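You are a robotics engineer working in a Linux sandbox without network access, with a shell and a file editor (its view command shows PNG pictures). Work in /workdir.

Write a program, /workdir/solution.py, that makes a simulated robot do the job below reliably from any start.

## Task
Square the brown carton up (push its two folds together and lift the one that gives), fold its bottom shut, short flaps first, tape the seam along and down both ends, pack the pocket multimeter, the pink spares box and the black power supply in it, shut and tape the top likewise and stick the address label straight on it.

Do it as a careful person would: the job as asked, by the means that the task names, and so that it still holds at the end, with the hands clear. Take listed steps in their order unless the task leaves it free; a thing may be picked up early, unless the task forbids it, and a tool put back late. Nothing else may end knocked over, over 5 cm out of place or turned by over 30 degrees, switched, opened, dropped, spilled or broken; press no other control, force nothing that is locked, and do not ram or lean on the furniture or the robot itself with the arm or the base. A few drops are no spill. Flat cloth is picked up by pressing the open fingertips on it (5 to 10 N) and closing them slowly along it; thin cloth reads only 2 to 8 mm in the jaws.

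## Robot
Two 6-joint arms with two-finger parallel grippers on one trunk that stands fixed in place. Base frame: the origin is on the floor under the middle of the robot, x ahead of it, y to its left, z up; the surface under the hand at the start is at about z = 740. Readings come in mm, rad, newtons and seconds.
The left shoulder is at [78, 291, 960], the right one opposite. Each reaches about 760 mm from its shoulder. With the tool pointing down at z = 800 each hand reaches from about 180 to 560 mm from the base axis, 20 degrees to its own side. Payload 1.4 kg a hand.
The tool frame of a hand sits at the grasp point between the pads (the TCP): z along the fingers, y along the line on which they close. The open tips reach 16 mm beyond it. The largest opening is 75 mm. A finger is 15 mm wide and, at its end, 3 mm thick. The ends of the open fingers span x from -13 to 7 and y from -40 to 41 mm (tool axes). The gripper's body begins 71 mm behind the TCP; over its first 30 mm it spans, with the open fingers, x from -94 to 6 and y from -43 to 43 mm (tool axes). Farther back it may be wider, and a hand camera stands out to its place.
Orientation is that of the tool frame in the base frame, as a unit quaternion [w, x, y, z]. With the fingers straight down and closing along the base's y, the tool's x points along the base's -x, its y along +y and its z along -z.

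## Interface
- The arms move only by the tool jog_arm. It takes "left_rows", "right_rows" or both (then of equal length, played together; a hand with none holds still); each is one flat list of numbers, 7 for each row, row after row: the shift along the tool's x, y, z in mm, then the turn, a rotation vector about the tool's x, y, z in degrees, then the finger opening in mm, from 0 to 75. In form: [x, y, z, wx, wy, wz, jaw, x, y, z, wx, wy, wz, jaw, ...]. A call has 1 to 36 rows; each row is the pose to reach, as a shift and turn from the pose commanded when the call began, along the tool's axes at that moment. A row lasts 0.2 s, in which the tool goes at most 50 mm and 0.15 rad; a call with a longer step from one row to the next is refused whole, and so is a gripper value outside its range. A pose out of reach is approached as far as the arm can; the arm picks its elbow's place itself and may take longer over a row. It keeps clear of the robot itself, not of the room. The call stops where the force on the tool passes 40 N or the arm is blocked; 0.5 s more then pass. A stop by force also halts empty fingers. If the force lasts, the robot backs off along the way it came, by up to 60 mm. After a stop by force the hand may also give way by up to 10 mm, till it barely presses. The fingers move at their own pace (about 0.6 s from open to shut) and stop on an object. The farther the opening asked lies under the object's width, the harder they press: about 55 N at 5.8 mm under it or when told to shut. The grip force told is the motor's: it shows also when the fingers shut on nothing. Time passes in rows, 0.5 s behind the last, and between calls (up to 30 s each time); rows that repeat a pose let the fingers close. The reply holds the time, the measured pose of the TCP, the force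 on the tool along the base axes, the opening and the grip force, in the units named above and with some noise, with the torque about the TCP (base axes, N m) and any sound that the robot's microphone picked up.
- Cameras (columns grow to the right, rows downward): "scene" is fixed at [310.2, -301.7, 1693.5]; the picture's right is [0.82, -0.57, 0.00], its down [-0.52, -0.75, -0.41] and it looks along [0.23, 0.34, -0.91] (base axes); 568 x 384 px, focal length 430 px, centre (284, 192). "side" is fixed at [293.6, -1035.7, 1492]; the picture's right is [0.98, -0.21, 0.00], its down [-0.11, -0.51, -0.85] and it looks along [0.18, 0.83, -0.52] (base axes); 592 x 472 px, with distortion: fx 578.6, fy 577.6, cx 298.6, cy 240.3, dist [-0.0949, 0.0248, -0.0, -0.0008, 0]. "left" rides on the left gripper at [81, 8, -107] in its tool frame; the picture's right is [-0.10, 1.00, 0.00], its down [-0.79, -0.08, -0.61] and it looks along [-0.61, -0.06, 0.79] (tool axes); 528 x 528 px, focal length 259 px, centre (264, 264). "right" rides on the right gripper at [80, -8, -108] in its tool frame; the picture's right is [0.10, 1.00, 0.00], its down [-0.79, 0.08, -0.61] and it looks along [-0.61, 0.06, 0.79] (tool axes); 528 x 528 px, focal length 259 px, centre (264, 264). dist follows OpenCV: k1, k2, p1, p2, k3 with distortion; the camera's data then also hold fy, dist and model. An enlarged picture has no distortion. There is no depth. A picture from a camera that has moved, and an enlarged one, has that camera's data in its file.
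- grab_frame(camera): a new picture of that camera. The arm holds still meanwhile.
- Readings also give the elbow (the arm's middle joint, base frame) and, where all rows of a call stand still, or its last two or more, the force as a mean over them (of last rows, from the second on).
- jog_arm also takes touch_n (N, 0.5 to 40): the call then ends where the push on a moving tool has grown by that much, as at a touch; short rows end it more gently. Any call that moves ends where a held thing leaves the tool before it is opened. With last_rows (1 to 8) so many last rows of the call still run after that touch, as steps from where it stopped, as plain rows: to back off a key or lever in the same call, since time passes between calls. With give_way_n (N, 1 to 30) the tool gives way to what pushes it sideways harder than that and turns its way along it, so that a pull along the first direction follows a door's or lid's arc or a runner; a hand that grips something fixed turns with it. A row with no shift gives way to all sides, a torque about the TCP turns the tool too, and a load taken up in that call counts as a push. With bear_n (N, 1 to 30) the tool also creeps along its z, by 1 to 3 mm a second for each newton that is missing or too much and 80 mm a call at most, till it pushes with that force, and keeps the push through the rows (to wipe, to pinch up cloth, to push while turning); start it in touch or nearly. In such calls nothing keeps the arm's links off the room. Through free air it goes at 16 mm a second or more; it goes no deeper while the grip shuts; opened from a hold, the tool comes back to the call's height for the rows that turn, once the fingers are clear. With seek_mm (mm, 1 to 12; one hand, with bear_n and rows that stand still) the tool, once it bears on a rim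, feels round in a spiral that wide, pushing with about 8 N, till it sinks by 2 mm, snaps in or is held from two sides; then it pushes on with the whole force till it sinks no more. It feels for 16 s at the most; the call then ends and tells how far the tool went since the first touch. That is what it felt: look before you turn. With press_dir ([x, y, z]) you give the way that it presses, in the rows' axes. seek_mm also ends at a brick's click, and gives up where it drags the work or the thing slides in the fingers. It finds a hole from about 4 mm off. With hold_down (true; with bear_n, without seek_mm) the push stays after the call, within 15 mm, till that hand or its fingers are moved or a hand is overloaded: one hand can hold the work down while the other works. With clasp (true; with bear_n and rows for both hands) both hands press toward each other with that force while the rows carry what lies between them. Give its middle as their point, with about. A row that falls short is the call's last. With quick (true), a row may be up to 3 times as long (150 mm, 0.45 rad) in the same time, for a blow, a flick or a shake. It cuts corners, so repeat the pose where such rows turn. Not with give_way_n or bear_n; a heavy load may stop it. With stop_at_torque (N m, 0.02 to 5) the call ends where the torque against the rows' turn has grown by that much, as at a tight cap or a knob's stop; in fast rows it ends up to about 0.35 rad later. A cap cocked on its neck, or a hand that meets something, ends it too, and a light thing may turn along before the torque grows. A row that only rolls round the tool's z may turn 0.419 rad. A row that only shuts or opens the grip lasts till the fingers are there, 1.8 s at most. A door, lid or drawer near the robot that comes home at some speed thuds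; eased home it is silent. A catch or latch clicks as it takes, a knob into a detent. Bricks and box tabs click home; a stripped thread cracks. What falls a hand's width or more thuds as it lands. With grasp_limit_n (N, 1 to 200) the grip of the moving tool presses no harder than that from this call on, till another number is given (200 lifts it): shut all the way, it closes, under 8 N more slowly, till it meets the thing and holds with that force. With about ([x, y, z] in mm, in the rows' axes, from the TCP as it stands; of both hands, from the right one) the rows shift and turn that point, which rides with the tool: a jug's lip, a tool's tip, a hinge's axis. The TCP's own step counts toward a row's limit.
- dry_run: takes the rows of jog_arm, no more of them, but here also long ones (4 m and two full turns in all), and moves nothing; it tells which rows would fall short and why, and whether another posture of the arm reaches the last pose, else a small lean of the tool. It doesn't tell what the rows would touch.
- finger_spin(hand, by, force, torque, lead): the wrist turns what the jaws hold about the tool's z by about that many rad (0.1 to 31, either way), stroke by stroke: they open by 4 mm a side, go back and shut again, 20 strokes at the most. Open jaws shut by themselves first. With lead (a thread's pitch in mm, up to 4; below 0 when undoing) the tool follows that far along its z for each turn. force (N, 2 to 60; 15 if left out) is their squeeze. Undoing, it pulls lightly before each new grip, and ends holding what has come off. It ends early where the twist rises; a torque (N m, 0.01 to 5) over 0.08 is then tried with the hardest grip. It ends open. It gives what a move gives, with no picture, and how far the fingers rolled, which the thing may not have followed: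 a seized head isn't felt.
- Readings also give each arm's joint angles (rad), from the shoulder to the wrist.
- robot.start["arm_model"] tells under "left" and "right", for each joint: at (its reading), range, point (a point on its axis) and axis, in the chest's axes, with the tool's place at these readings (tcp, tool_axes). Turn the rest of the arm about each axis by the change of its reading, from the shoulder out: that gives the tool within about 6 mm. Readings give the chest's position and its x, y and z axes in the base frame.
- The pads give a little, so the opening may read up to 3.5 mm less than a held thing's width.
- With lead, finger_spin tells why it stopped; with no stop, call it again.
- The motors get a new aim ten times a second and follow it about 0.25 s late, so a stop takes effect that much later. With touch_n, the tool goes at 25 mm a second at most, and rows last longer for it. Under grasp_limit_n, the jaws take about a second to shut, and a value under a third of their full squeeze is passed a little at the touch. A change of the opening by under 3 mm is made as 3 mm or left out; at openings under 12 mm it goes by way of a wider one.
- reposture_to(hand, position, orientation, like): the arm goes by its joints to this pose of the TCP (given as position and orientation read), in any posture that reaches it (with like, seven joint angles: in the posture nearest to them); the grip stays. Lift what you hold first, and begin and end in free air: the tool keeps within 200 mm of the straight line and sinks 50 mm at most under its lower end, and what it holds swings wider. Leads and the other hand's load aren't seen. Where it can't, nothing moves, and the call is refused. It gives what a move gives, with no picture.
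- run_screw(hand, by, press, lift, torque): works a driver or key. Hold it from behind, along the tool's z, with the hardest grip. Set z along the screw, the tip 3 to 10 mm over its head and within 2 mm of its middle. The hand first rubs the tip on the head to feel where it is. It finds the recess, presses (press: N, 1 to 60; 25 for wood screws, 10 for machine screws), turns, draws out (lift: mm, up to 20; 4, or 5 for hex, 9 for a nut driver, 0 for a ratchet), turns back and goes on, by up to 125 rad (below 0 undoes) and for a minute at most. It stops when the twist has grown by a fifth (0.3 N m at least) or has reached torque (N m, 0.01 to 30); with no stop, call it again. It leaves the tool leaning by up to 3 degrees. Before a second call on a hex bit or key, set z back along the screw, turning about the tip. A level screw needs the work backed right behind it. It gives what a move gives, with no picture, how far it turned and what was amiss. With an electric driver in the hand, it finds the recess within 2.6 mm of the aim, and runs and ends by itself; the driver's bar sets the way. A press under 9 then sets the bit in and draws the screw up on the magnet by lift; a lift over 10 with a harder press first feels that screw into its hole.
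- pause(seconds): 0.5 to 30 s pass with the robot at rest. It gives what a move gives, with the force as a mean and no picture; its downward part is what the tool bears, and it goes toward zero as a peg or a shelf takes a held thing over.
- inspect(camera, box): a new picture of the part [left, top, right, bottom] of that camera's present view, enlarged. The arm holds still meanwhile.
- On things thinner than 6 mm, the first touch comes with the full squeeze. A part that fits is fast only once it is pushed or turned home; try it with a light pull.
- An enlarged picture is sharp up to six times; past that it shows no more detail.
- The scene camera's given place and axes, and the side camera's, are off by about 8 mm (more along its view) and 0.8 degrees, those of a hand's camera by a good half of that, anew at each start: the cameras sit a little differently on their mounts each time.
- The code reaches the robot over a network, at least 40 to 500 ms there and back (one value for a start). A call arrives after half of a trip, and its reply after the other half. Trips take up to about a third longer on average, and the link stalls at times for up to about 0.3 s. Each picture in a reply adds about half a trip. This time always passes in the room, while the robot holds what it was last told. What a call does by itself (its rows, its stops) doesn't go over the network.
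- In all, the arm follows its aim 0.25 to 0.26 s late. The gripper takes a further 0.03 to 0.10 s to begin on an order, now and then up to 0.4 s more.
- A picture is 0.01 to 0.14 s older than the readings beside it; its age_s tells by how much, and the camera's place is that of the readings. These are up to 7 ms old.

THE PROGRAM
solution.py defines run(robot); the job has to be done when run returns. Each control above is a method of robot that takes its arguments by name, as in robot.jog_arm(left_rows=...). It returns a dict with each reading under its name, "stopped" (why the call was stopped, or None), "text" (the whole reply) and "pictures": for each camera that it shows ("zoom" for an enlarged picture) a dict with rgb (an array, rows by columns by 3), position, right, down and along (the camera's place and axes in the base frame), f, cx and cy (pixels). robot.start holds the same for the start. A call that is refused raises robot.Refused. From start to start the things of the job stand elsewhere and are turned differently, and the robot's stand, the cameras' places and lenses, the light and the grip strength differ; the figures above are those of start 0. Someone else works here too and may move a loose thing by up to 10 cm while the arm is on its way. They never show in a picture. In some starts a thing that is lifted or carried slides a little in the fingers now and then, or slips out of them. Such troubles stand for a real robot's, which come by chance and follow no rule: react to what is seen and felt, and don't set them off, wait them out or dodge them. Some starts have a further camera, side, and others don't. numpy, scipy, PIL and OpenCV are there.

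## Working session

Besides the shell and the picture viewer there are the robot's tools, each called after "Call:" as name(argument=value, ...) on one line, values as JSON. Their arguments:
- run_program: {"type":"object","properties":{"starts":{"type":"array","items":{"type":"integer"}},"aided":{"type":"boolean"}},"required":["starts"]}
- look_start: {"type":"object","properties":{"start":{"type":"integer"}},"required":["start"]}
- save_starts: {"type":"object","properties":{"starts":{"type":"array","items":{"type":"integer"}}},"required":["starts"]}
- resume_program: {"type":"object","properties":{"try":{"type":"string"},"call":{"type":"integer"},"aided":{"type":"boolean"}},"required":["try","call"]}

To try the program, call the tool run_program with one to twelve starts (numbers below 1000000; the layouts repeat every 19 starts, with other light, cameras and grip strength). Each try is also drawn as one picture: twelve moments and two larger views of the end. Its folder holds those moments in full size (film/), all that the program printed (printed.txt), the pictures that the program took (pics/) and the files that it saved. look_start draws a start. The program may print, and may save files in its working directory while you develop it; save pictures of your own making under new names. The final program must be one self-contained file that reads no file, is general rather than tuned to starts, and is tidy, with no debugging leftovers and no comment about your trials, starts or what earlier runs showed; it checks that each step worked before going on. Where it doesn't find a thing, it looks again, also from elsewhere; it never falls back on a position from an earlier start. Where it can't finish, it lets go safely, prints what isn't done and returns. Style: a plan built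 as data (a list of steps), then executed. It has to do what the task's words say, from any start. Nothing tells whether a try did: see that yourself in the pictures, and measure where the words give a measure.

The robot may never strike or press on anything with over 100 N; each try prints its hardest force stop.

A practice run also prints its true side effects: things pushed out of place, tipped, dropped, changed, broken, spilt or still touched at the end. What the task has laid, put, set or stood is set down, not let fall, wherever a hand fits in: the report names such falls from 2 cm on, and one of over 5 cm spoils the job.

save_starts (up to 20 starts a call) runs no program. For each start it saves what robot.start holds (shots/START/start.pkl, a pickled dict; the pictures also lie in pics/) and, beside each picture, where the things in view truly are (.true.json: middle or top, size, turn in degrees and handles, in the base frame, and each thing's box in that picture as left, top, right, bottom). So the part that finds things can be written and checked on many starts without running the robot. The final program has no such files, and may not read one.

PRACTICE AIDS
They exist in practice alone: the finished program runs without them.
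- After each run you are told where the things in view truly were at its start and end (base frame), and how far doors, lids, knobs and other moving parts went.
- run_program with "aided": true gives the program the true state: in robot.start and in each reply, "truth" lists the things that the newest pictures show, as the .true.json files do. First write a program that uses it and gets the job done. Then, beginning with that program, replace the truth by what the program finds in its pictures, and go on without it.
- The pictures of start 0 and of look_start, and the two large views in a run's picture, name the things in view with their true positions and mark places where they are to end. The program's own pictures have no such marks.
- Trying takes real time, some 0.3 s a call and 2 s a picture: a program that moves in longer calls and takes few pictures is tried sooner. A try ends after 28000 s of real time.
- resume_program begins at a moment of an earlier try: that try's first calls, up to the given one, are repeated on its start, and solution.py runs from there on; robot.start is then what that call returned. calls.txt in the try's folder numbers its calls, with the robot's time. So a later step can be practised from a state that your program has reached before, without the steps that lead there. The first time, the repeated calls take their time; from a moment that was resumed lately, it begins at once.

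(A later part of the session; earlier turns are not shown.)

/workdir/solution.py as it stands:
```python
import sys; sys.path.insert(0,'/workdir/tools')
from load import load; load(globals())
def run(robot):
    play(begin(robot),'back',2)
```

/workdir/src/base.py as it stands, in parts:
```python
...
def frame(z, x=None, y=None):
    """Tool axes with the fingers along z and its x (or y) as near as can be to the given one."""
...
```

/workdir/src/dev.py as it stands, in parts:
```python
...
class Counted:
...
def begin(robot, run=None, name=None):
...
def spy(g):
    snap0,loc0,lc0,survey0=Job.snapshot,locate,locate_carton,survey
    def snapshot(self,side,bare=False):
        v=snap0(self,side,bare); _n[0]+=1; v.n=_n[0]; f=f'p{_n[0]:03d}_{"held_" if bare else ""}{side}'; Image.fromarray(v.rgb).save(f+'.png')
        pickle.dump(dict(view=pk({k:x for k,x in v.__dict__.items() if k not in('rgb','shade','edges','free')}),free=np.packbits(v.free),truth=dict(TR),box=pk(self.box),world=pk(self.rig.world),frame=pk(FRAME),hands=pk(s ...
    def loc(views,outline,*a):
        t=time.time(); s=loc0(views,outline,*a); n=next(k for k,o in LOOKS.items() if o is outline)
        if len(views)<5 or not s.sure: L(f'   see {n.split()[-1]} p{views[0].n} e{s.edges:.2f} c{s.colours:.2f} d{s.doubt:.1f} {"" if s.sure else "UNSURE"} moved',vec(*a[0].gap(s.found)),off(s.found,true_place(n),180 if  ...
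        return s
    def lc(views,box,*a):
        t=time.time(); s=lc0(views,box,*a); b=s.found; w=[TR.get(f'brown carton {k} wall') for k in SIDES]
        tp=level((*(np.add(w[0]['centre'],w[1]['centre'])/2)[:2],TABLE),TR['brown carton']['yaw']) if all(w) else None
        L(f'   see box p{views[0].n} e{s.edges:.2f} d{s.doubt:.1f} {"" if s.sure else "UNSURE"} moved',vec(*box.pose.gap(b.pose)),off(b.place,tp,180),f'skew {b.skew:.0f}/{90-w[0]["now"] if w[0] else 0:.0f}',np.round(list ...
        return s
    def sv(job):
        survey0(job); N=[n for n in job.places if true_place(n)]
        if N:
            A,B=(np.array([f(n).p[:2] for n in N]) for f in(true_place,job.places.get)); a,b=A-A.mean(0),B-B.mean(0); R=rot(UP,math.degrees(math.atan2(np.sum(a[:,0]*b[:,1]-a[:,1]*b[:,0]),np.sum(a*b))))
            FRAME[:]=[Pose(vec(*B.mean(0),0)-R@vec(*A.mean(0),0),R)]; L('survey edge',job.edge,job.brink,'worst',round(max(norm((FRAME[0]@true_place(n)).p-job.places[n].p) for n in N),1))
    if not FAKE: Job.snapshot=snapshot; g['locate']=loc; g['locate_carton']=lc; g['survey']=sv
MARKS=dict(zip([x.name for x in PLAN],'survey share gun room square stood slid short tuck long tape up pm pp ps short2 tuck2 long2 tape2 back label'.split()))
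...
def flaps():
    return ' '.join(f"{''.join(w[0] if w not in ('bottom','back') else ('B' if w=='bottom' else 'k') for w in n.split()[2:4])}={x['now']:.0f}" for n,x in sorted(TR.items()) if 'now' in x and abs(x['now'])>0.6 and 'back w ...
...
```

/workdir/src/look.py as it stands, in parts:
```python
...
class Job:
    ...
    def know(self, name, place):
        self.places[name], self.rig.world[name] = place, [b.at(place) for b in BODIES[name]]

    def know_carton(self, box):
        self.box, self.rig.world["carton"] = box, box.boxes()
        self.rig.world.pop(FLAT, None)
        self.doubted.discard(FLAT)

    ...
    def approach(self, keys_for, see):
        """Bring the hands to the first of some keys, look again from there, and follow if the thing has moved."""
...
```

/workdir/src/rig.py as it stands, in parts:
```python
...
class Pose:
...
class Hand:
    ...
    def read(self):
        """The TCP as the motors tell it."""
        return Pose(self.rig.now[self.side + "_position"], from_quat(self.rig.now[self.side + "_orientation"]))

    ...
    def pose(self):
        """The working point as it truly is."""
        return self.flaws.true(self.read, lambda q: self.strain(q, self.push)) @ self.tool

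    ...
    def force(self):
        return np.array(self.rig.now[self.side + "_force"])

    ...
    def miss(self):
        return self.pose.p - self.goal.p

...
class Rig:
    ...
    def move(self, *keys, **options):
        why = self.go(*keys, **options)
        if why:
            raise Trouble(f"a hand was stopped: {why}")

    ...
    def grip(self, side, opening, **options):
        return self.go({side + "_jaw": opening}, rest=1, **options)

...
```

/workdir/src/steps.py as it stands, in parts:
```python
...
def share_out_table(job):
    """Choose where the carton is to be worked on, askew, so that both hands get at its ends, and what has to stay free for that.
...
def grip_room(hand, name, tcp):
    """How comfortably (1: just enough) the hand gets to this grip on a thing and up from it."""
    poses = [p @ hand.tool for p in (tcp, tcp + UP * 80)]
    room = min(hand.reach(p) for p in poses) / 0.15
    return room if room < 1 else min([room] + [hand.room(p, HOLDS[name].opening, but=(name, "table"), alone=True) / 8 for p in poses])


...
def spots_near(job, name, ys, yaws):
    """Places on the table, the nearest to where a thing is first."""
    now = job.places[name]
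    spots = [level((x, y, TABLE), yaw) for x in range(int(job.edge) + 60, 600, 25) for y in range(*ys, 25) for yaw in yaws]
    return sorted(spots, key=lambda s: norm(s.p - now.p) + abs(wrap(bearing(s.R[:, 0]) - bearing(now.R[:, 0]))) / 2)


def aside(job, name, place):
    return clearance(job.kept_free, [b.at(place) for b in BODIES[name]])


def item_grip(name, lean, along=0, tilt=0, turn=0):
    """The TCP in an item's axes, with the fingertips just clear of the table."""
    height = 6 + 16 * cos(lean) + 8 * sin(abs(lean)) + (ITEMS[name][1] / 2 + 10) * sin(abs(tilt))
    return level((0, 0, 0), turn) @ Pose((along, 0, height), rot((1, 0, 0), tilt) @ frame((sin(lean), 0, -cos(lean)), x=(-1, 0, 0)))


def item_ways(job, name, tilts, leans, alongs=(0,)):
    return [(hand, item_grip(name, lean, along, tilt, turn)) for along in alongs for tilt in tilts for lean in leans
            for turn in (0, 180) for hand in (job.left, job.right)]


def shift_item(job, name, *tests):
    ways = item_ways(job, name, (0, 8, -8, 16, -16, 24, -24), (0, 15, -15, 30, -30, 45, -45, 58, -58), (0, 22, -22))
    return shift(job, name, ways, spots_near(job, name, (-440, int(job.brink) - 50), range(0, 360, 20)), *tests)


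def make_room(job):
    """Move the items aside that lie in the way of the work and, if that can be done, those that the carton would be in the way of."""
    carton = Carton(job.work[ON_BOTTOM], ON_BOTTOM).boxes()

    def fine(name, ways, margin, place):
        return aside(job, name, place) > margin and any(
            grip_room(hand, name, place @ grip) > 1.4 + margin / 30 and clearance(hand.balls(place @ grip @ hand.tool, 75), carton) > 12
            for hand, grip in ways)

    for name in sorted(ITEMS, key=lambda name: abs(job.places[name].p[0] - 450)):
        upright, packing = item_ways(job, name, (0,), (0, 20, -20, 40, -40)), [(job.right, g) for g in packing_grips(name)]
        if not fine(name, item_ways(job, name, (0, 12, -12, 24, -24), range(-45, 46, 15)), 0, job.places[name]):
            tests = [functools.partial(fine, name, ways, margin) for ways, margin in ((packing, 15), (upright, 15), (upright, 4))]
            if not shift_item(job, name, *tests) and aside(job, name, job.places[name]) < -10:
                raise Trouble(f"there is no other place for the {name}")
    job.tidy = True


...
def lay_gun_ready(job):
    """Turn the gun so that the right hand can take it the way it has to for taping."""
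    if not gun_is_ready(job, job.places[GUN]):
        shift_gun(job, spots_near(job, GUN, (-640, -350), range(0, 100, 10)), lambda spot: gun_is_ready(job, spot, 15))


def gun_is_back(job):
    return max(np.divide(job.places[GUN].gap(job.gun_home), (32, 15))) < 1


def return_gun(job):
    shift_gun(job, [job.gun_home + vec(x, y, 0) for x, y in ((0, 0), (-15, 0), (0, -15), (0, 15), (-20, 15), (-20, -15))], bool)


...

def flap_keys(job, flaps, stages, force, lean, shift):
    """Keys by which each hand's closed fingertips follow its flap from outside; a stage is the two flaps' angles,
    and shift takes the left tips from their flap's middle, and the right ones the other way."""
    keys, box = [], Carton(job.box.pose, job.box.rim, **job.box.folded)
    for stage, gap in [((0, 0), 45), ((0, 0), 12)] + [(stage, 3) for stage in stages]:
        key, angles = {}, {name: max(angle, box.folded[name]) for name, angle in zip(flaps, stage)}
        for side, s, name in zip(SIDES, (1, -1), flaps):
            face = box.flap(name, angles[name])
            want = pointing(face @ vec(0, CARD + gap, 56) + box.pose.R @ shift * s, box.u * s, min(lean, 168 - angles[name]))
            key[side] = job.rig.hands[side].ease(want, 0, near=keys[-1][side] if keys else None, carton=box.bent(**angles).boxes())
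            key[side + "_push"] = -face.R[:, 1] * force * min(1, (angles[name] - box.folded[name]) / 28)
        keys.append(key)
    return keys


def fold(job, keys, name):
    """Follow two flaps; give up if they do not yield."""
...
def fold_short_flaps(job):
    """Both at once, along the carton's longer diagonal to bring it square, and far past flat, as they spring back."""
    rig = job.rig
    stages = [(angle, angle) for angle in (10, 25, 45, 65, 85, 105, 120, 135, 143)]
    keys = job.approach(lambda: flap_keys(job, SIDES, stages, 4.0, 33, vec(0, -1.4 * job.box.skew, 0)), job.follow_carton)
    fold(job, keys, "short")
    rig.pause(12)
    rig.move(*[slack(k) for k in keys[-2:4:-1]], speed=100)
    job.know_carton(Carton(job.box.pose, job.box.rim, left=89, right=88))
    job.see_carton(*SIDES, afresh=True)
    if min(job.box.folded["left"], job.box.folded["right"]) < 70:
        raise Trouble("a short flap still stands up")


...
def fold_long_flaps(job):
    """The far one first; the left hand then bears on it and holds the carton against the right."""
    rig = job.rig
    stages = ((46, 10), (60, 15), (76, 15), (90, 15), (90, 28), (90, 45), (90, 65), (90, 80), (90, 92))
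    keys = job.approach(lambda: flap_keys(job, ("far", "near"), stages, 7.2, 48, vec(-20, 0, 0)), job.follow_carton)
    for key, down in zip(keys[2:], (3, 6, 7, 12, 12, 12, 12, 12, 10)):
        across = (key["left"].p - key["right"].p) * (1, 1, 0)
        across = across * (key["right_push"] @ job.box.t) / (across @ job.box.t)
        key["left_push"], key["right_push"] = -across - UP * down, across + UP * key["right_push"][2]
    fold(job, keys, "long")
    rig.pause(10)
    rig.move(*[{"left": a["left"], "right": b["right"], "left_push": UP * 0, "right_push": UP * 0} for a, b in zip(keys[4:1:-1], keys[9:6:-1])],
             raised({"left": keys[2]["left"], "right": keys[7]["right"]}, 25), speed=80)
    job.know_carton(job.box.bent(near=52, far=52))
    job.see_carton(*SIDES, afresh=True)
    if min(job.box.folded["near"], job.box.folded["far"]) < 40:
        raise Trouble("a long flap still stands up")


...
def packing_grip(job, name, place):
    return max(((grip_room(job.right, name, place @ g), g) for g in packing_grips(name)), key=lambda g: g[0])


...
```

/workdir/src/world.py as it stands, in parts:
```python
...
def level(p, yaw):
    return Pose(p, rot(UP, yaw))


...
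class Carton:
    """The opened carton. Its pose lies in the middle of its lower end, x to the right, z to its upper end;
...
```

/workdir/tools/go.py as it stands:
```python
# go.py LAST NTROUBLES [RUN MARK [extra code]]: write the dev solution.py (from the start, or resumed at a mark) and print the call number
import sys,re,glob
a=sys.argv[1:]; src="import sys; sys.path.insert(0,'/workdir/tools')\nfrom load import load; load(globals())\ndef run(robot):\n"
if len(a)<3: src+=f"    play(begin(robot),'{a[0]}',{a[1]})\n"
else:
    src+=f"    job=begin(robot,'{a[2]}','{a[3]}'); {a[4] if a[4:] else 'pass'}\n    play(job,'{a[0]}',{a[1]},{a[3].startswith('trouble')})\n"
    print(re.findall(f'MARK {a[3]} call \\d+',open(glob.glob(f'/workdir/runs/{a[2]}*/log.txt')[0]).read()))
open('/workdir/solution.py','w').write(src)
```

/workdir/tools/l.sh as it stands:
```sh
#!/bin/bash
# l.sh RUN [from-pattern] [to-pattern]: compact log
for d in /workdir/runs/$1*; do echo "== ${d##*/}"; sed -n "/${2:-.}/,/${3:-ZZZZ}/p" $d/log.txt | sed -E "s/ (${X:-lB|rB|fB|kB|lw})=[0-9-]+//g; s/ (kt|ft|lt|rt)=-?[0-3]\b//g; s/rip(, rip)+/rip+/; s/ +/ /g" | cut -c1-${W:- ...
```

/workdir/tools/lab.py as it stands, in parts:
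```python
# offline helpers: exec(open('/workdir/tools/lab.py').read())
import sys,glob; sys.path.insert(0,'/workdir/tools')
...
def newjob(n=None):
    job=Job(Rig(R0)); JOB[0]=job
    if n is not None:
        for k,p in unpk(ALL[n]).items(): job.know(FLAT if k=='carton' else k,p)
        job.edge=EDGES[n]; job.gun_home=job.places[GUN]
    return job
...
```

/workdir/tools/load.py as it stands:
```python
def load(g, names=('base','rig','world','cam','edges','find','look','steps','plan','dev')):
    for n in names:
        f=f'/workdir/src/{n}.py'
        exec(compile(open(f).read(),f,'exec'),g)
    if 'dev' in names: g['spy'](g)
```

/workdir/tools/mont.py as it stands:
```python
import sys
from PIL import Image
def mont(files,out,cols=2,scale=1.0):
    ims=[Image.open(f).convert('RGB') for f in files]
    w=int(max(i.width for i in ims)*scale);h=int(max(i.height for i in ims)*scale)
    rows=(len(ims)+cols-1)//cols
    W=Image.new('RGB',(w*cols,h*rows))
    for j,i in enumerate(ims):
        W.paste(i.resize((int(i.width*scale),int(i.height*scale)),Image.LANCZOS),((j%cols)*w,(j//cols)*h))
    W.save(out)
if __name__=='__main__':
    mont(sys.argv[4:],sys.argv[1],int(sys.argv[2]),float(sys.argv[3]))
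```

View /workdir/v/a.png

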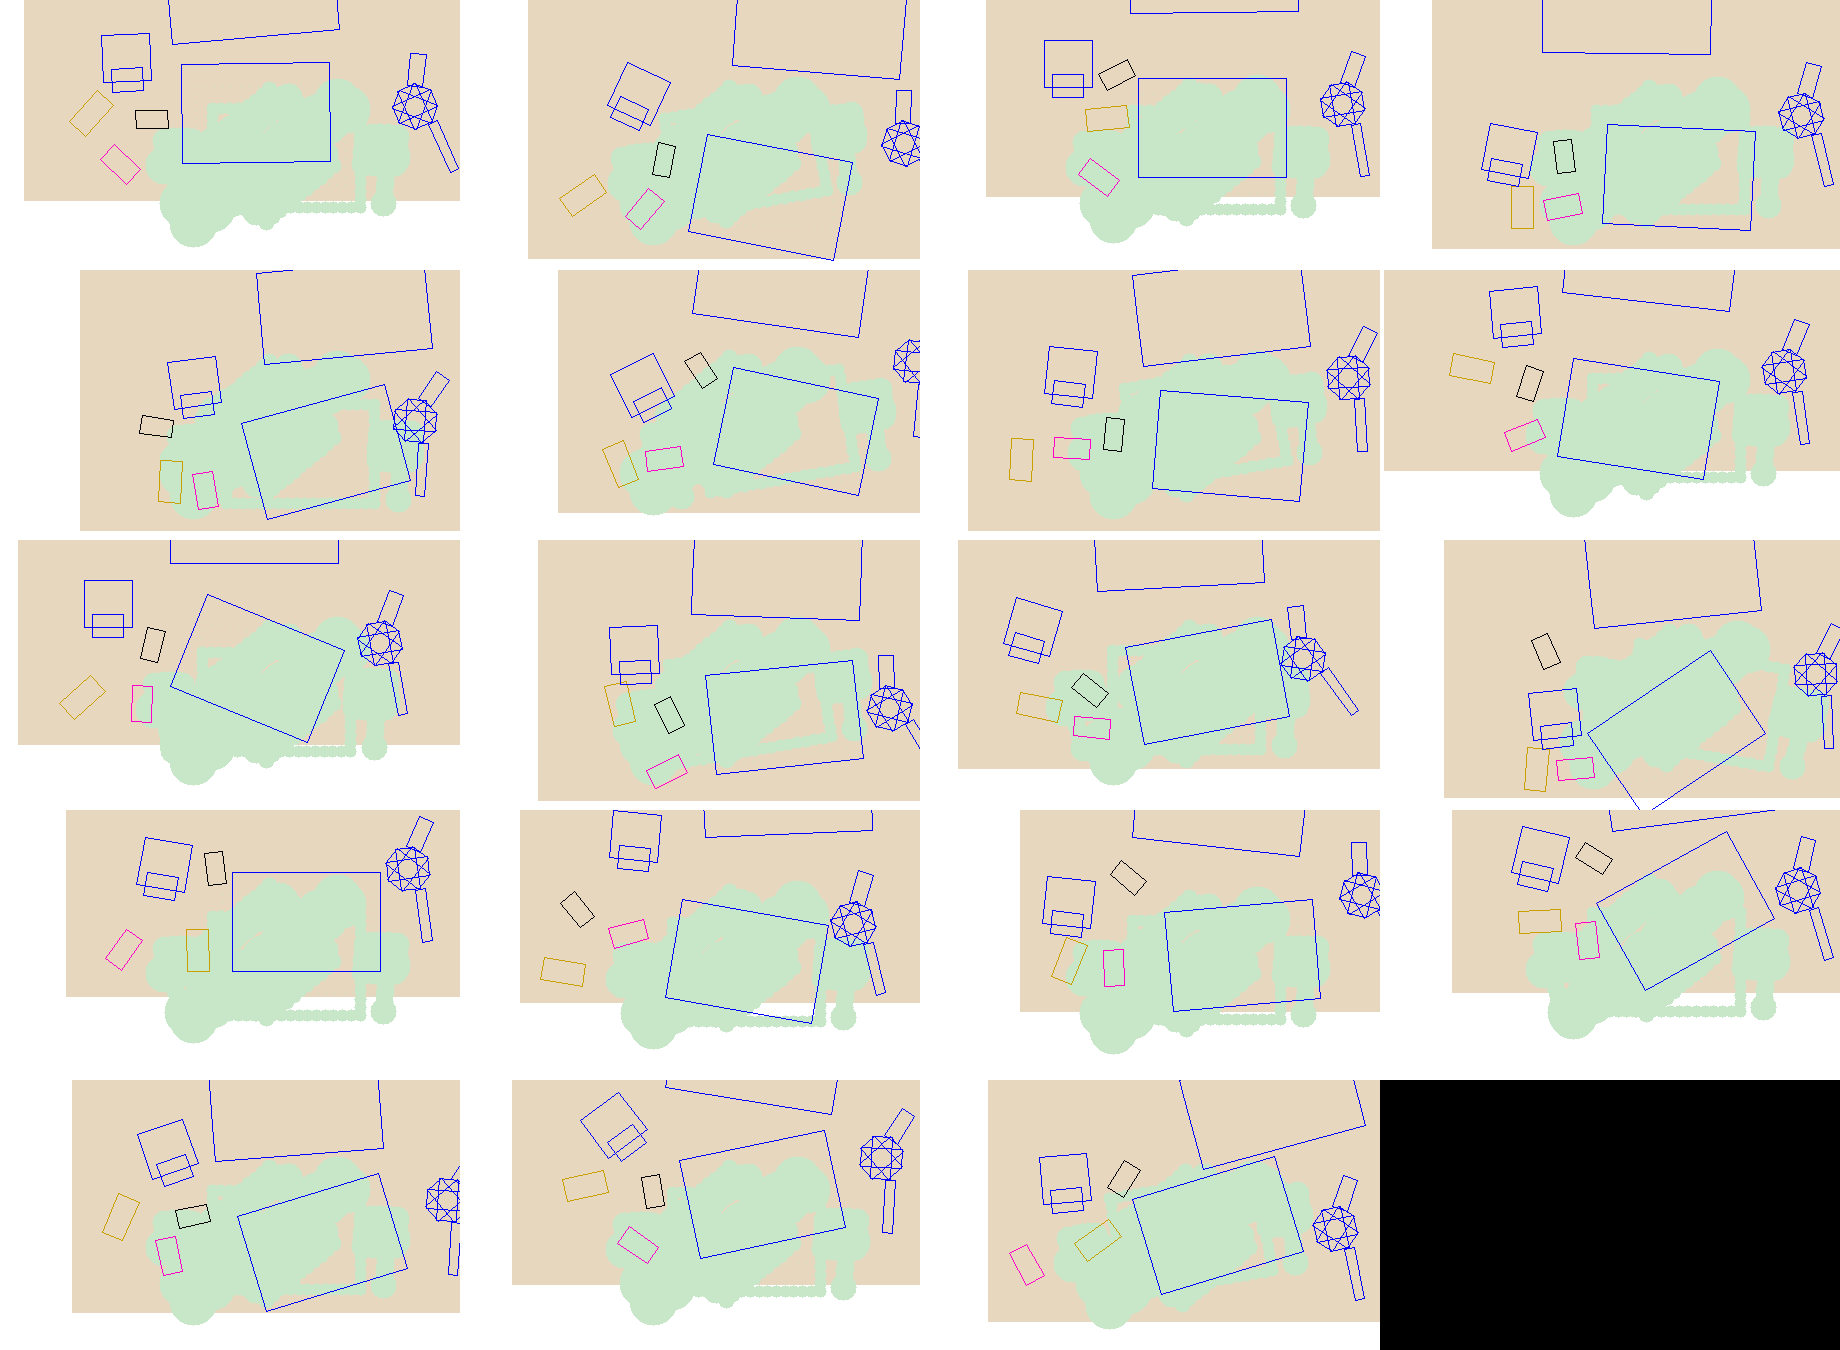

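```bash
cd /workdir && python3 - <<'E'
import re
s=open('src/steps.py').read()
s=s.replace('''    height = 6 + 16 * cos(lean) + 8 * sin(abs(lean)) + (ITEMS[name][1] / 2 + 10) * sin(abs(tilt))
    return level((0, 0, 0), turn) @ Pose((along, 0, height), rot((1, 0, 0), tilt) @ frame((sin(lean), 0, -cos(lean)), x=(-1, 0, 0)))''','''    height = 5 + 16 * cos(lean) + 8 * sin(abs(lean)) + (ITEMS[name][1] / 2 + 10) * sin(abs(tilt))
    axes = rot((1, 0, 0), tilt) @ frame((sin(lean), 0, -cos(lean)), x=(-1, 0, 0))
    return level((0, 0, 0), turn) @ Pose((along, -16 * axes[1, 2], height), axes)''')
s=s.replace('''    ways = item_ways(job, name, (0, 8, -8, 16, -16, 24, -24), (0, 15, -15, 30, -30, 45, -45, 58, -58), (0, 22, -22))''','''    ways = item_ways(job, name, (0, 6, -6, 12, -12), (0, 15, -15, 30, -30, 45, -45, 58, -58), (0, 22, -22))''')
s=s.replace("item_ways(job, name, (0, 12, -12, 24, -24), range(-45, 46, 15))","item_ways(job, name, (0, 12, -12), range(-45, 46, 15))")
s=s.replace("range(int(job.edge) + 60, 600, 25)","range(int(job.edge) + 60, 660, 25)")
open('src/steps.py','w').write(s)
d=open('src/dev.py').read()
d=d.replace("g['survey']=sv","PLAN[0]=PLAN[0]._replace(action=sv)")
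open('src/dev.py','w').write(d)
E
cat > tools/moves.py <<'E'
exec(open('/workdir/tools/lab.py').read())
BR=[440,330,335,370,300,255,380,490,455,305,405,340,335,350,250,320,320,370,330]
log=[]
def pick_up(job,hand,name,grip): NAME[0]=name; log.append(f'{hand.side[0]}:{name.split()[-1][:3]}({grip_room(hand,name,job.places[name]@grip):.1f},t{math.degrees(math.asin(grip.R[2,1])):.0f})')
def put_down(job,hand,spot): job.know(NAME[0],spot); log[-1]+='%d,%d'%tuple(spot.p[:2])
NAME=[0]
for n in ([int(a) for a in sys.argv[1:]] or range(19)):
    job=newjob(n); job.brink=BR[n]; log.clear(); t=time.time(); park=lambda *a:0
    try:
        share_out_table(job); lay_gun_ready(job); make_room(job); log+=[f'in way {k[:5]} {aside(job,k,job.places[k]):.0f}' for k in ITEMS if aside(job,k,job.places[k])<0]; log.append('|'); job.know_carton(Carton(job.work[ON_BOTTOM],ON_BOTTOM))
        for name in ITEMS:
            if packing_grip(job, name, job.places[name])[0] < 1 and not shift_item(job, name, *(lambda spot, least=least: packing_grip(job, name, spot)[0] > least for least in (1.8, 1.3))): log.append('FAIL '+name)
            del job.rig.world[name]
        if not gun_is_back(job): return_gun(job)
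    except Trouble as e: log.append(str(e))
    print(n,f'{time.time()-t:.0f}s',*log,flush=True)
E
(timeout 550 python3 tools/moves.py 0 1 2 3 4 5 6 7 8 9 > /tmp/w/m1 2>&1 & timeout 550 python3 tools/moves.py 10 11 12 13 14 15 16 17 18 > /tmp/w/m2 2>&1; wait); cat /tmp/w/m1 /tmp/w/m2
```

```text
0 6s r:gun(4.4,t0)535,-515 | l:mul(3.2,t0)360,85 l:sup(1.9,t0)410,110 r:gun(1.7,t0)533,-537
1 17s l:sup(2.4,t-6)439,135 l:box(3.8,t0)239,135 | l:mul(2.4,t0)339,60 l:box(2.0,t0)264,135 l:sup(3.6,t0)389,110
2 10s r:gun(5.6,t0)520,-565 l:mul(1.5,t0)470,85 l:box(3.7,t0)370,160 | l:mul(4.6,t0)420,35 FAIL black power supply r:gun(1.8,t0)539,-556
3 19s r:gun(5.5,t0)515,-565 r:sup(3.1,t0)515,35 r:box(1.6,t6)640,-415 l:mul(0.7,t0)265,160 | l:mul(1.8,t0)265,110 l:sup(2.2,t0)390,35 r:gun(2.2,t0)510,-553
4 12s r:gun(1.7,t0)435,-615 l:mul(1.5,t-6)310,135 l:box(1.7,t6)310,235 | l:mul(1.5,t12)310,110 l:sup(2.4,t-6)410,110 r:gun(2.7,t0)422,-537
5 14s r:gun(4.3,t0)379,-640 r:sup(3.4,t-6)429,135 l:box(3.8,t0)254,185 l:mul(1.5,t6)354,185 | l:mul(1.8,t-6)329,60 l:sup(2.3,t-12)379,110 r:gun(3.4,t0)569,-639
6 11s r:gun(6.2,t0)510,-565 l:sup(2.4,t0)260,160 | l:mul(4.2,t0)260,35 l:sup(4.6,t0)260,160 r:gun(2.4,t0)530,-571
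7 9s r:gun(6.5,t0)535,-515 | l:mul(2.1,t0)360,35 l:sup(3.4,t0)410,110 r:gun(1.7,t0)545,-510
8 7s r:gun(4.0,t0)525,-515 | l:mul(3.6,t0)400,35 l:sup(1.6,t0)425,85 r:gun(2.1,t0)541,-450
9 8s l:sup(3.7,t-12)260,160 r:box(1.8,t12)310,235 | l:mul(1.8,t-12)385,110
10 9s r:gun(3.4,t0)515,-515 r:sup(2.0,t-6)290,-440 l:box(3.8,t0)290,210 | l:mul(2.3,t6)365,110 r:gun(1.8,t0)502,-457
11 17s r:gun(6.3,t0)466,-615 l:mul(1.0,t12)241,135 l:box(1.6,t-12)341,210 | l:mul(1.6,t0)266,-290 l:sup(1.9,t6)516,10 r:gun(1.6,t0)464,-589
12 10s r:gun(2.2,t0)520,-565 l:mul(3.9,t0)520,85 l:sup(1.2,t-12)595,210 | r:mul(3.8,t6)420,35 l:box(3.2,t0)420,160 l:sup(2.4,t0)420,85 r:gun(2.9,t0)652,-519
13 9s r:gun(4.0,t0)530,-490 | l:mul(4.0,t0)380,110 l:box(3.7,t0)455,85 l:sup(3.1,t0)405,110 r:gun(2.0,t0)514,-483
14 9s r:gun(2.1,t-12)506,-590 r:box(4.5,t-12)631,-265 r:sup(1.7,t-6)606,-15 | l:mul(2.1,t0)381,110 l:sup(1.7,t-6)456,10 r:gun(4.3,t-12)586,-605
15 9s r:gun(2.9,t0)505,-565 r:box(3.0,t0)405,135 r:sup(1.4,t-12)480,235 | r:mul(1.6,t-12)530,-365 l:sup(3.6,t0)405,110 r:gun(3.2,t0)598,-545
16 12s r:gun(6.3,t0)505,-590 r:sup(2.8,t-6)505,60 l:box(4.0,t0)355,135 | l:mul(3.1,t0)305,35 l:sup(2.5,t0)480,10 r:gun(2.1,t0)499,-619
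17 8s r:gun(2.6,t0)500,-565 l:box(3.7,t0)350,135 | l:mul(5.3,t6)400,35 l:sup(3.8,t-6)475,10 r:gun(2.6,t0)605,-553
18 10s r:gun(4.5,t0)431,-540 r:mul(3.2,t6)256,-365 r:sup(1.8,t6)256,160 | l:box(5.0,t0)356,210 r:gun(3.6,t0)427,-538
```

```bash
cd /workdir && python3 - <<'E'
s=open('src/steps.py').read()
s=s.replace("def flap_keys(job, flaps, stages, force, lean, shift):","def flap_keys(job, flaps, stages, force, lean, shift, radius):")
s=s.replace("face @ vec(0, CARD + gap, 56) + box.pose.R @ shift * s","face @ vec(0, CARD + gap, radius) + box.pose.R @ shift * s")
s=s.replace("vec(0, -1.4 * job.box.skew, 0)), job.follow_carton)","vec(0, -1.4 * job.box.skew, 0), 56), job.follow_carton)")
a=s.index("    stages = ((46, 10)"); b=s.index('    fold(job, keys, "long")')
s=s[:a]+'''    stages = ((46, 4), (60, 6), (76, 6), (90, 6), (90, 22), (90, 45), (90, 65), (90, 80), (90, 92))
    keys = job.approach(lambda: flap_keys(job, ("far", "near"), stages, 7.6, 48, vec(-18, 0, 0), 50), job.follow_carton)
    for key, down in zip(keys[2:], (2, 4, 6, 11, 13, 13, 13, 12, 10)):
        key["left_push"] = -job.box.t * min(key["right_push"] @ job.box.t, 4) - UP * down
'''+s[b:]
open('src/steps.py','w').write(s)
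E
python3 tools/go.py back 1 053_start0 tuck
```

```text
['MARK tuck call 154']
```

Call:
resume_program(try="053_start0", call=154, aided=true)

```text
start 0: the program ran to its end; ended at 435 s after 10 calls; force stops 0; side effects: ship carton front bottom is still touched; ship carton left bottom is still touched; ship carton back bottom is still touched; picture: runs/054_start0/film.png
truly, at the start (base frame, mm): pocket multimeter middle [516.0, 271.0, 754.0], turned -132.0 degrees; brown carton inside top [474.0, -66.0, 818.0], turned -89.0 degrees; pink spares box middle [389.0, 198.0, 754.0], turned 136.0 degrees; black power supply middle [501.0, 120.0, 755.0], turned 1.0 degrees; address label middle [629.0, 182.0, 815.0], turned -87.0 degrees; brown carton front bottom flap middle [430.0, -67.0, 742.0], turned to 0.0 degrees (shut 90.0, open 0.0); brown carton left bottom flap middle [433.0, -32.0, 748.0], turned to 0.0 degrees (shut 90.0, open 0.0); brown carton back bottom flap middle [432.0, -217.0, 751.0], turned to 0.0 degrees (shut 90.0, open 0.0); brown carton right bottom flap middle [436.0, -252.0, 744.0], turned to -0.0 degrees (shut 90.0, open 0.0); brown carton left wall middle [516.0, -31.0, 748.0], turned to 2.0 degrees (shut 90.0, open 0.0); brown carton back wall middle [518.0, -216.0, 751.0], turned to 178.0 degrees (shut 90.0, open 0.0); brown carton right wall middle [519.0, -251.0, 744.0], turned to 2.0 degrees (shut 90.0, open 0.0); brown carton left top flap middle [598.0, -29.0, 748.0], turned to 0.0 degrees (shut 90.0, open 0.0); brown carton front top flap middle [602.0, -65.0, 742.0], turned to 0.0 degrees (shut 90.0, open 0.0); brown carton back top flap middle [605.0, -214.0, 751.0], turned to 0.0 degrees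 (shut 90.0, open 0.0); brown carton right top flap middle [601.0, -250.0, 744.0], turned to -0.0 degrees (shut 90.0, open 0.0)
truly, at the end (base frame, mm): brown carton middle [377.0, -167.0, 864.0], turned -44.0 degrees; pocket multimeter middle [516.0, 271.0, 754.0], turned -132.0 degrees; brown carton inside top [430.0, -112.0, 906.0], turned -44.0 degrees; pink spares box middle [389.0, 198.0, 754.0], turned 136.0 degrees; black power supply middle [501.0, 120.0, 755.0], turned 1.0 degrees; address label middle [629.0, 182.0, 815.0], turned -87.0 degrees; brown carton left bottom flap middle [377.0, -62.0, 895.0], turned to 110.9 degrees (shut 90.0, open 0.0); brown carton front bottom flap middle [378.0, -166.0, 950.0], turned to 2.8 degrees (shut 90.0, open 0.0); brown carton left wall middle [353.0, -36.0, 864.0], turned to 87.4 degrees (shut 90.0, open 0.0); brown carton back bottom flap middle [465.0, -86.0, 929.0], turned to 63.8 degrees (shut 90.0, open 0.0); brown carton right bottom flap middle [486.0, -165.0, 909.0], turned to 89.4 degrees (shut 90.0, open 0.0); brown carton back wall middle [489.0, -62.0, 864.0], turned to 92.6 degrees (shut 90.0, open 0.0); brown carton front top flap middle [376.0, -168.0, 778.0], turned to -1.3 degrees (shut 90.0, open 0.0); brown carton left top flap middle [353.0, -36.0, 782.0], turned to 0.0 degrees (shut 90.0, open 0.0); brown carton right wall middle [513.0, -193.0, 864.0], turned to 87.4 degrees (shut 90.0, open 0.0); brown carton back top flap middle [488.0, -63.0, 778.0], turned to 1.6 degrees (shut 90.0, open 0.0)
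truly, parts that move: brown carton front bottom flap turns from 90 (shut) to 0 (open) degrees: 0 at the start, -4.4 to 5.5 on the way, 2.8 at the end; brown carton left bottom flap turns from 90 (shut) to 0 (open) degrees: 0 at the start, 0 to 151.4 on the way, 110.9 at the end; brown carton back bottom flap turns from 90 (shut) to 0 (open) degrees: 0 at the start, -2.2 to 90.3 on the way, 63.8 at the end; brown carton right bottom flap turns from 90 (shut) to 0 (open) degrees: -0 at the start, -0 to 141.5 on the way, 89.4 at the end; brown carton left wall turns from 90 (shut) to 0 (open) degrees: 2 at the start, 2 to 135 on the way, 87.4 at the end; brown carton back wall turns from 90 (shut) to 0 (open) degrees: 178 at the start, 45 to 178 on the way, 92.6 at the end; brown carton right wall turns from 90 (shut) to 0 (open) degrees: 2 at the start, 2 to 135 on the way, 87.4 at the end; brown carton left top flap turns from 90 (shut) to 0 (open) degrees: 0 at the start, 0 to 0 on the way, 0 at the end
fold the bottom's long flaps: the long flaps are caught
```

```bash
cd /workdir && X=zz tools/l.sh 054; ls runs/054_start0/film; python3 - <<'E'
from PIL import Image
import glob
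fs=sorted(glob.glob('/workdir/runs/054_start0/film/*png'))[-6:]
ims=[Image.open(f).convert('RGB') for f in fs]; print(ims[0].size)
w,h=ims[0].size
W=Image.new('RGB',(1500,1000))
for j,i in enumerate(ims): W.paste(i.crop((int(w*.3),int(h*.25),int(w*.3)+int(h*.55),int(h*.8))).resize((500,500),Image.LANCZOS),(j%3*500,j//3*500))
W.save('/workdir/v/a.png')
E
```

```text
== 054_start0
 see box p1 e0.56 d0.1 moved [2.1 0.5] skew 2/2 [89 87 -1 32] kB=31 fB=-1 lB=92 lw=88 rB=88 2s
fold lm1,3,-1 F3,1,6 rm-2,-1,-1 F-5,-1,-1 kB=56 fB=6 lB=92 lw=88 rB=89 C 355 -218 864 -50 90
fold lm-6,-2,-4 F0,1,14 rm-2,-1,-1 F-4,-1,-1 kB=90 fB=5 lB=92 lw=88 rB=90 C 357 -217 864 -50 90
fold lm-34,25,-39 F-1,2,3 rm19,3,0 F-3,-1,0 kB=64 fB=3 lB=111 lw=87 rB=89 C 377 -167 864 -44 90
TROUBLE long the long flaps are caught
 at lm-34,25,-39 F-1,2,3 rm19,3,0 F-3,-1,0 kB=64 fB=3 lB=111 lw=87 rB=89 C 377 -167 864 -44 90
MARK trouble1 call 164 t=435
00_0s.png
01_25s.png
02_51s.png
03_72s.png
04_95s.png
05_118s.png
06_182s.png
07_218s.png
08_277s.png
09_331s.png
10_411s.png
11_435s.png
(640, 400)
```

View /workdir/v/a.png

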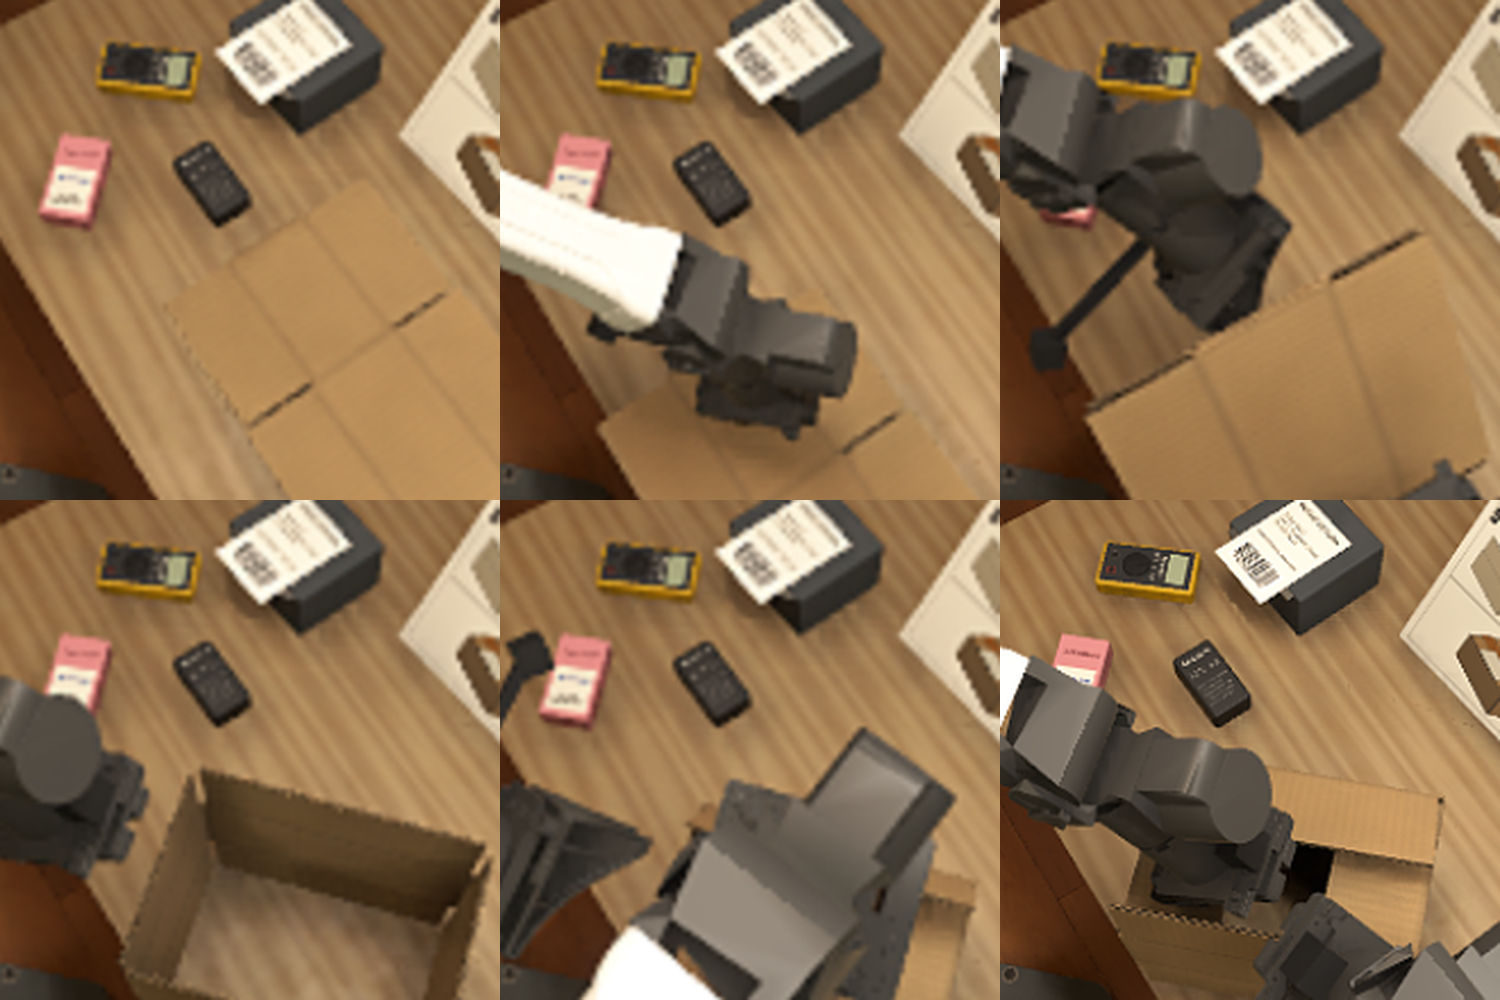

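```bash
cd /workdir && cat > solution.py <<'E'
import sys; sys.path.insert(0,'/workdir/tools')
from load import load; load(globals())
def run(robot):
    job=begin(robot,'053_start0','tuck'); rig=job.rig
    stages = ((46, 4), (60, 6), (76, 6), (90, 6), (90,6),(90, 12),(90, 18),(90, 24),(90, 32), (90, 45), (90, 65), (90, 80), (90, 92))
    keys = job.approach(lambda: flap_keys(job, ("far", "near"), stages, 7.6, 48, vec(-18, 0, 0), 48), job.follow_carton)
    for key, down in zip(keys[2:], (2, 4, 6, 11, 19, 19, 19, 19, 19, 19, 17, 14, 12)):
        key["left_push"] = -job.box.t * min(key["right_push"] @ job.box.t, 1.5) - UP * down
    rig.move(keys[1]); ims=[]
    for k,s in zip(keys[2:],stages):
        rig.move(k,speed=65,rest=1); B=job.box.pose.R
        c=job.box.pose.inv()@vec(*TR['brown carton']['centre'])
        L(s,'L',job.left.miss@B,job.left.force@B,'R',job.right.miss@B,job.right.force@B,flaps(),c[:2],TR['brown carton']['yaw'])
        if s[1] in(6,45,92): job.snapshot('left')
        if job.left.miss[2]<-20: break
E
```

```text
(no output)
```

Call:
resume_program(try="053_start0", call=154, aided=true)

```text
start 0: the program ran to its end; ended at 442 s after 19 calls; force stops 0; side effects: ship carton front bottom is still touched; ship carton left bottom is still touched; ship carton back bottom is still touched; picture: runs/055_start0/film.png
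truly, at the start (base frame, mm): pocket multimeter middle [516.0, 271.0, 754.0], turned -132.0 degrees; brown carton inside top [474.0, -66.0, 818.0], turned -89.0 degrees; pink spares box middle [389.0, 198.0, 754.0], turned 136.0 degrees; black power supply middle [501.0, 120.0, 755.0], turned 1.0 degrees; address label middle [629.0, 182.0, 815.0], turned -87.0 degrees; brown carton front bottom flap middle [430.0, -67.0, 742.0], turned to 0.0 degrees (shut 90.0, open 0.0); brown carton left bottom flap middle [433.0, -32.0, 748.0], turned to 0.0 degrees (shut 90.0, open 0.0); brown carton back bottom flap middle [432.0, -217.0, 751.0], turned to 0.0 degrees (shut 90.0, open 0.0); brown carton right bottom flap middle [436.0, -252.0, 744.0], turned to -0.0 degrees (shut 90.0, open 0.0); brown carton left wall middle [516.0, -31.0, 748.0], turned to 2.0 degrees (shut 90.0, open 0.0); brown carton back wall middle [518.0, -216.0, 751.0], turned to 178.0 degrees (shut 90.0, open 0.0); brown carton right wall middle [519.0, -251.0, 744.0], turned to 2.0 degrees (shut 90.0, open 0.0); brown carton left top flap middle [598.0, -29.0, 748.0], turned to 0.0 degrees (shut 90.0, open 0.0); brown carton front top flap middle [602.0, -65.0, 742.0], turned to 0.0 degrees (shut 90.0, open 0.0); brown carton back top flap middle [605.0, -214.0, 751.0], turned to 0.0 degrees (shut 90.0, open 0.0); brown carton right top flap middle [601.0, -250.0, 744.0], turned to -0.0 degrees (shut 90.0, open 0.0)
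truly, at the end (base frame, mm): brown carton middle [359.0, -151.0, 864.0], turned -53.0 degrees; pocket multimeter middle [516.0, 271.0, 754.0], turned -132.0 degrees; brown carton inside top [420.0, -105.0, 906.0], turned -53.0 degrees; pink spares box middle [389.0, 198.0, 754.0], turned 136.0 degrees; black power supply middle [501.0, 120.0, 755.0], turned 1.0 degrees; address label middle [629.0, 182.0, 815.0], turned -87.0 degrees; brown carton left bottom flap middle [373.0, -45.0, 888.0], turned to 121.5 degrees (shut 90.0, open 0.0); brown carton left wall middle [355.0, -18.0, 864.0], turned to 87.4 degrees (shut 90.0, open 0.0); brown carton front bottom flap middle [360.0, -150.0, 950.0], turned to 1.5 degrees (shut 90.0, open 0.0); brown carton back bottom flap middle [456.0, -86.0, 923.0], turned to 74.0 degrees (shut 90.0, open 0.0); brown carton back wall middle [486.0, -64.0, 864.0], turned to 92.6 degrees (shut 90.0, open 0.0); brown carton right bottom flap middle [468.0, -165.0, 908.0], turned to 89.9 degrees (shut 90.0, open 0.0); brown carton front top flap middle [358.0, -151.0, 778.0], turned to -1.0 degrees (shut 90.0, open 0.0); brown carton right wall middle [490.0, -197.0, 864.0], turned to 87.4 degrees (shut 90.0, open 0.0); brown carton right top flap middle [489.0, -197.0, 782.0], turned to 0.0 degrees (shut 90.0, open 0.0); label feeder middle [655.0, 184.0, 777.0], turned -87.0 degrees
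truly, parts that move: brown carton front bottom flap turns from 90 (shut) to 0 (open) degrees: 0 at the start, -1.4 to 5.5 on the way, 1.5 at the end; brown carton left bottom flap turns from 90 (shut) to 0 (open) degrees: 0 at the start, 0 to 121.5 on the way, 121.5 at the end; brown carton back bottom flap turns from 90 (shut) to 0 (open) degrees: 0 at the start, 0 to 90.5 on the way, 74 at the end; brown carton right bottom flap turns from 90 (shut) to 0 (open) degrees: -0 at the start, -0 to 93 on the way, 89.9 at the end; brown carton left wall turns from 90 (shut) to 0 (open) degrees: 2 at the start, 2 to 88.4 on the way, 87.4 at the end; brown carton back wall turns from 90 (shut) to 0 (open) degrees: 178 at the start, 91.6 to 178 on the way, 92.6 at the end; brown carton right wall turns from 90 (shut) to 0 (open) degrees: 2 at the start, 2 to 88.4 on the way, 87.4 at the end; brown carton left top flap turns from 90 (shut) to 0 (open) degrees: 0 at the start, 0 to 0 on the way, 0 at the end
```

```bash
cd /workdir && X=zz W=200 tools/l.sh 055; python3 tools/mont.py v/a.png 3 0.9 $(ls runs/055_start0/p0*left.png | tail -6)
```

```text
== 055_start0
 see box p1 e0.57 d0.1 moved [1. 0.7] skew 2/2 [89 87 -2 32] kB=31 fB=-1 lB=92 lw=88 rB=88 2s
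(46, 4) L [-2.1 1.3 -2.5] [0.2 2.8 3.8] R [-0.3 -2.1 -0. ] [-1.5 -1.9 -0.9] kB=43 fB=4 lB=92 lw=88 rB=88 [ 1.1 -76.8] -50.0
(60, 6) L [-1.8 3.2 -1.9] [-3.5 3.2 4.9] R [-0.2 -2.1 -0.3] [-0.7 -3.8 -0.4] kB=56 fB=6 lB=92 lw=88 rB=88 [ 1.1 -76.8] -50.0
(76, 6) L [-1.7 3. -2.5] [-0.6 2.4 7.7] R [-0.3 -2. -0.3] [-0.6 -4.7 -1.3] kB=75 fB=6 lB=92 lw=88 rB=89 [ 1.1 -76.8] -50.0
(90, 6) L [-1.6 -6. -3.8] [-2.4 0.2 12.8] R [ 0.3 -0.8 0.2] [-2. -3.2 -0.3] kB=90 fB=5 lB=92 lw=88 rB=90 [ 1.6 -74.6] -50.0
(90, 6) L [-4.8 -7.3 -9.6] [ 0.3 0.2 22.9] R [ 0.4 -0.6 0.2] [-1.5 -1.9 -1.5] kB=90 fB=5 lB=92 lw=88 rB=91 [ 1.6 -74.6] -50.0
(90, 12) L [-4.8 -7.4 -9.5] [-1.3 -0.3 20.8] R [1.2 3.7 0.6] [-2. -2.7 -0.7] kB=90 kt=9 fB=5 ft=-4 lB=92 lw=88 rB=93 [ 1.5 -65.4] -50.0
(90, 18) L [-4.9 -7.4 -9.6] [-1.2 -0.5 22.1] R [2. 8.2 1.5] [-2.3 -4. -0.6] kB=90 kt=15 fB=5 ft=-5 lB=92 lw=88 rB=93 [ 1.3 -56.2] -50.0
(90, 24) L [-59.9 -3.4 -55.8] [0.4 0.5 2.6] R [ 9.1 20.8 3.5] [-1.2 -2. 0. ] kB=74 fB=2 lB=122 lw=87 rB=90 [-48.7 -30.3] -53.0
```

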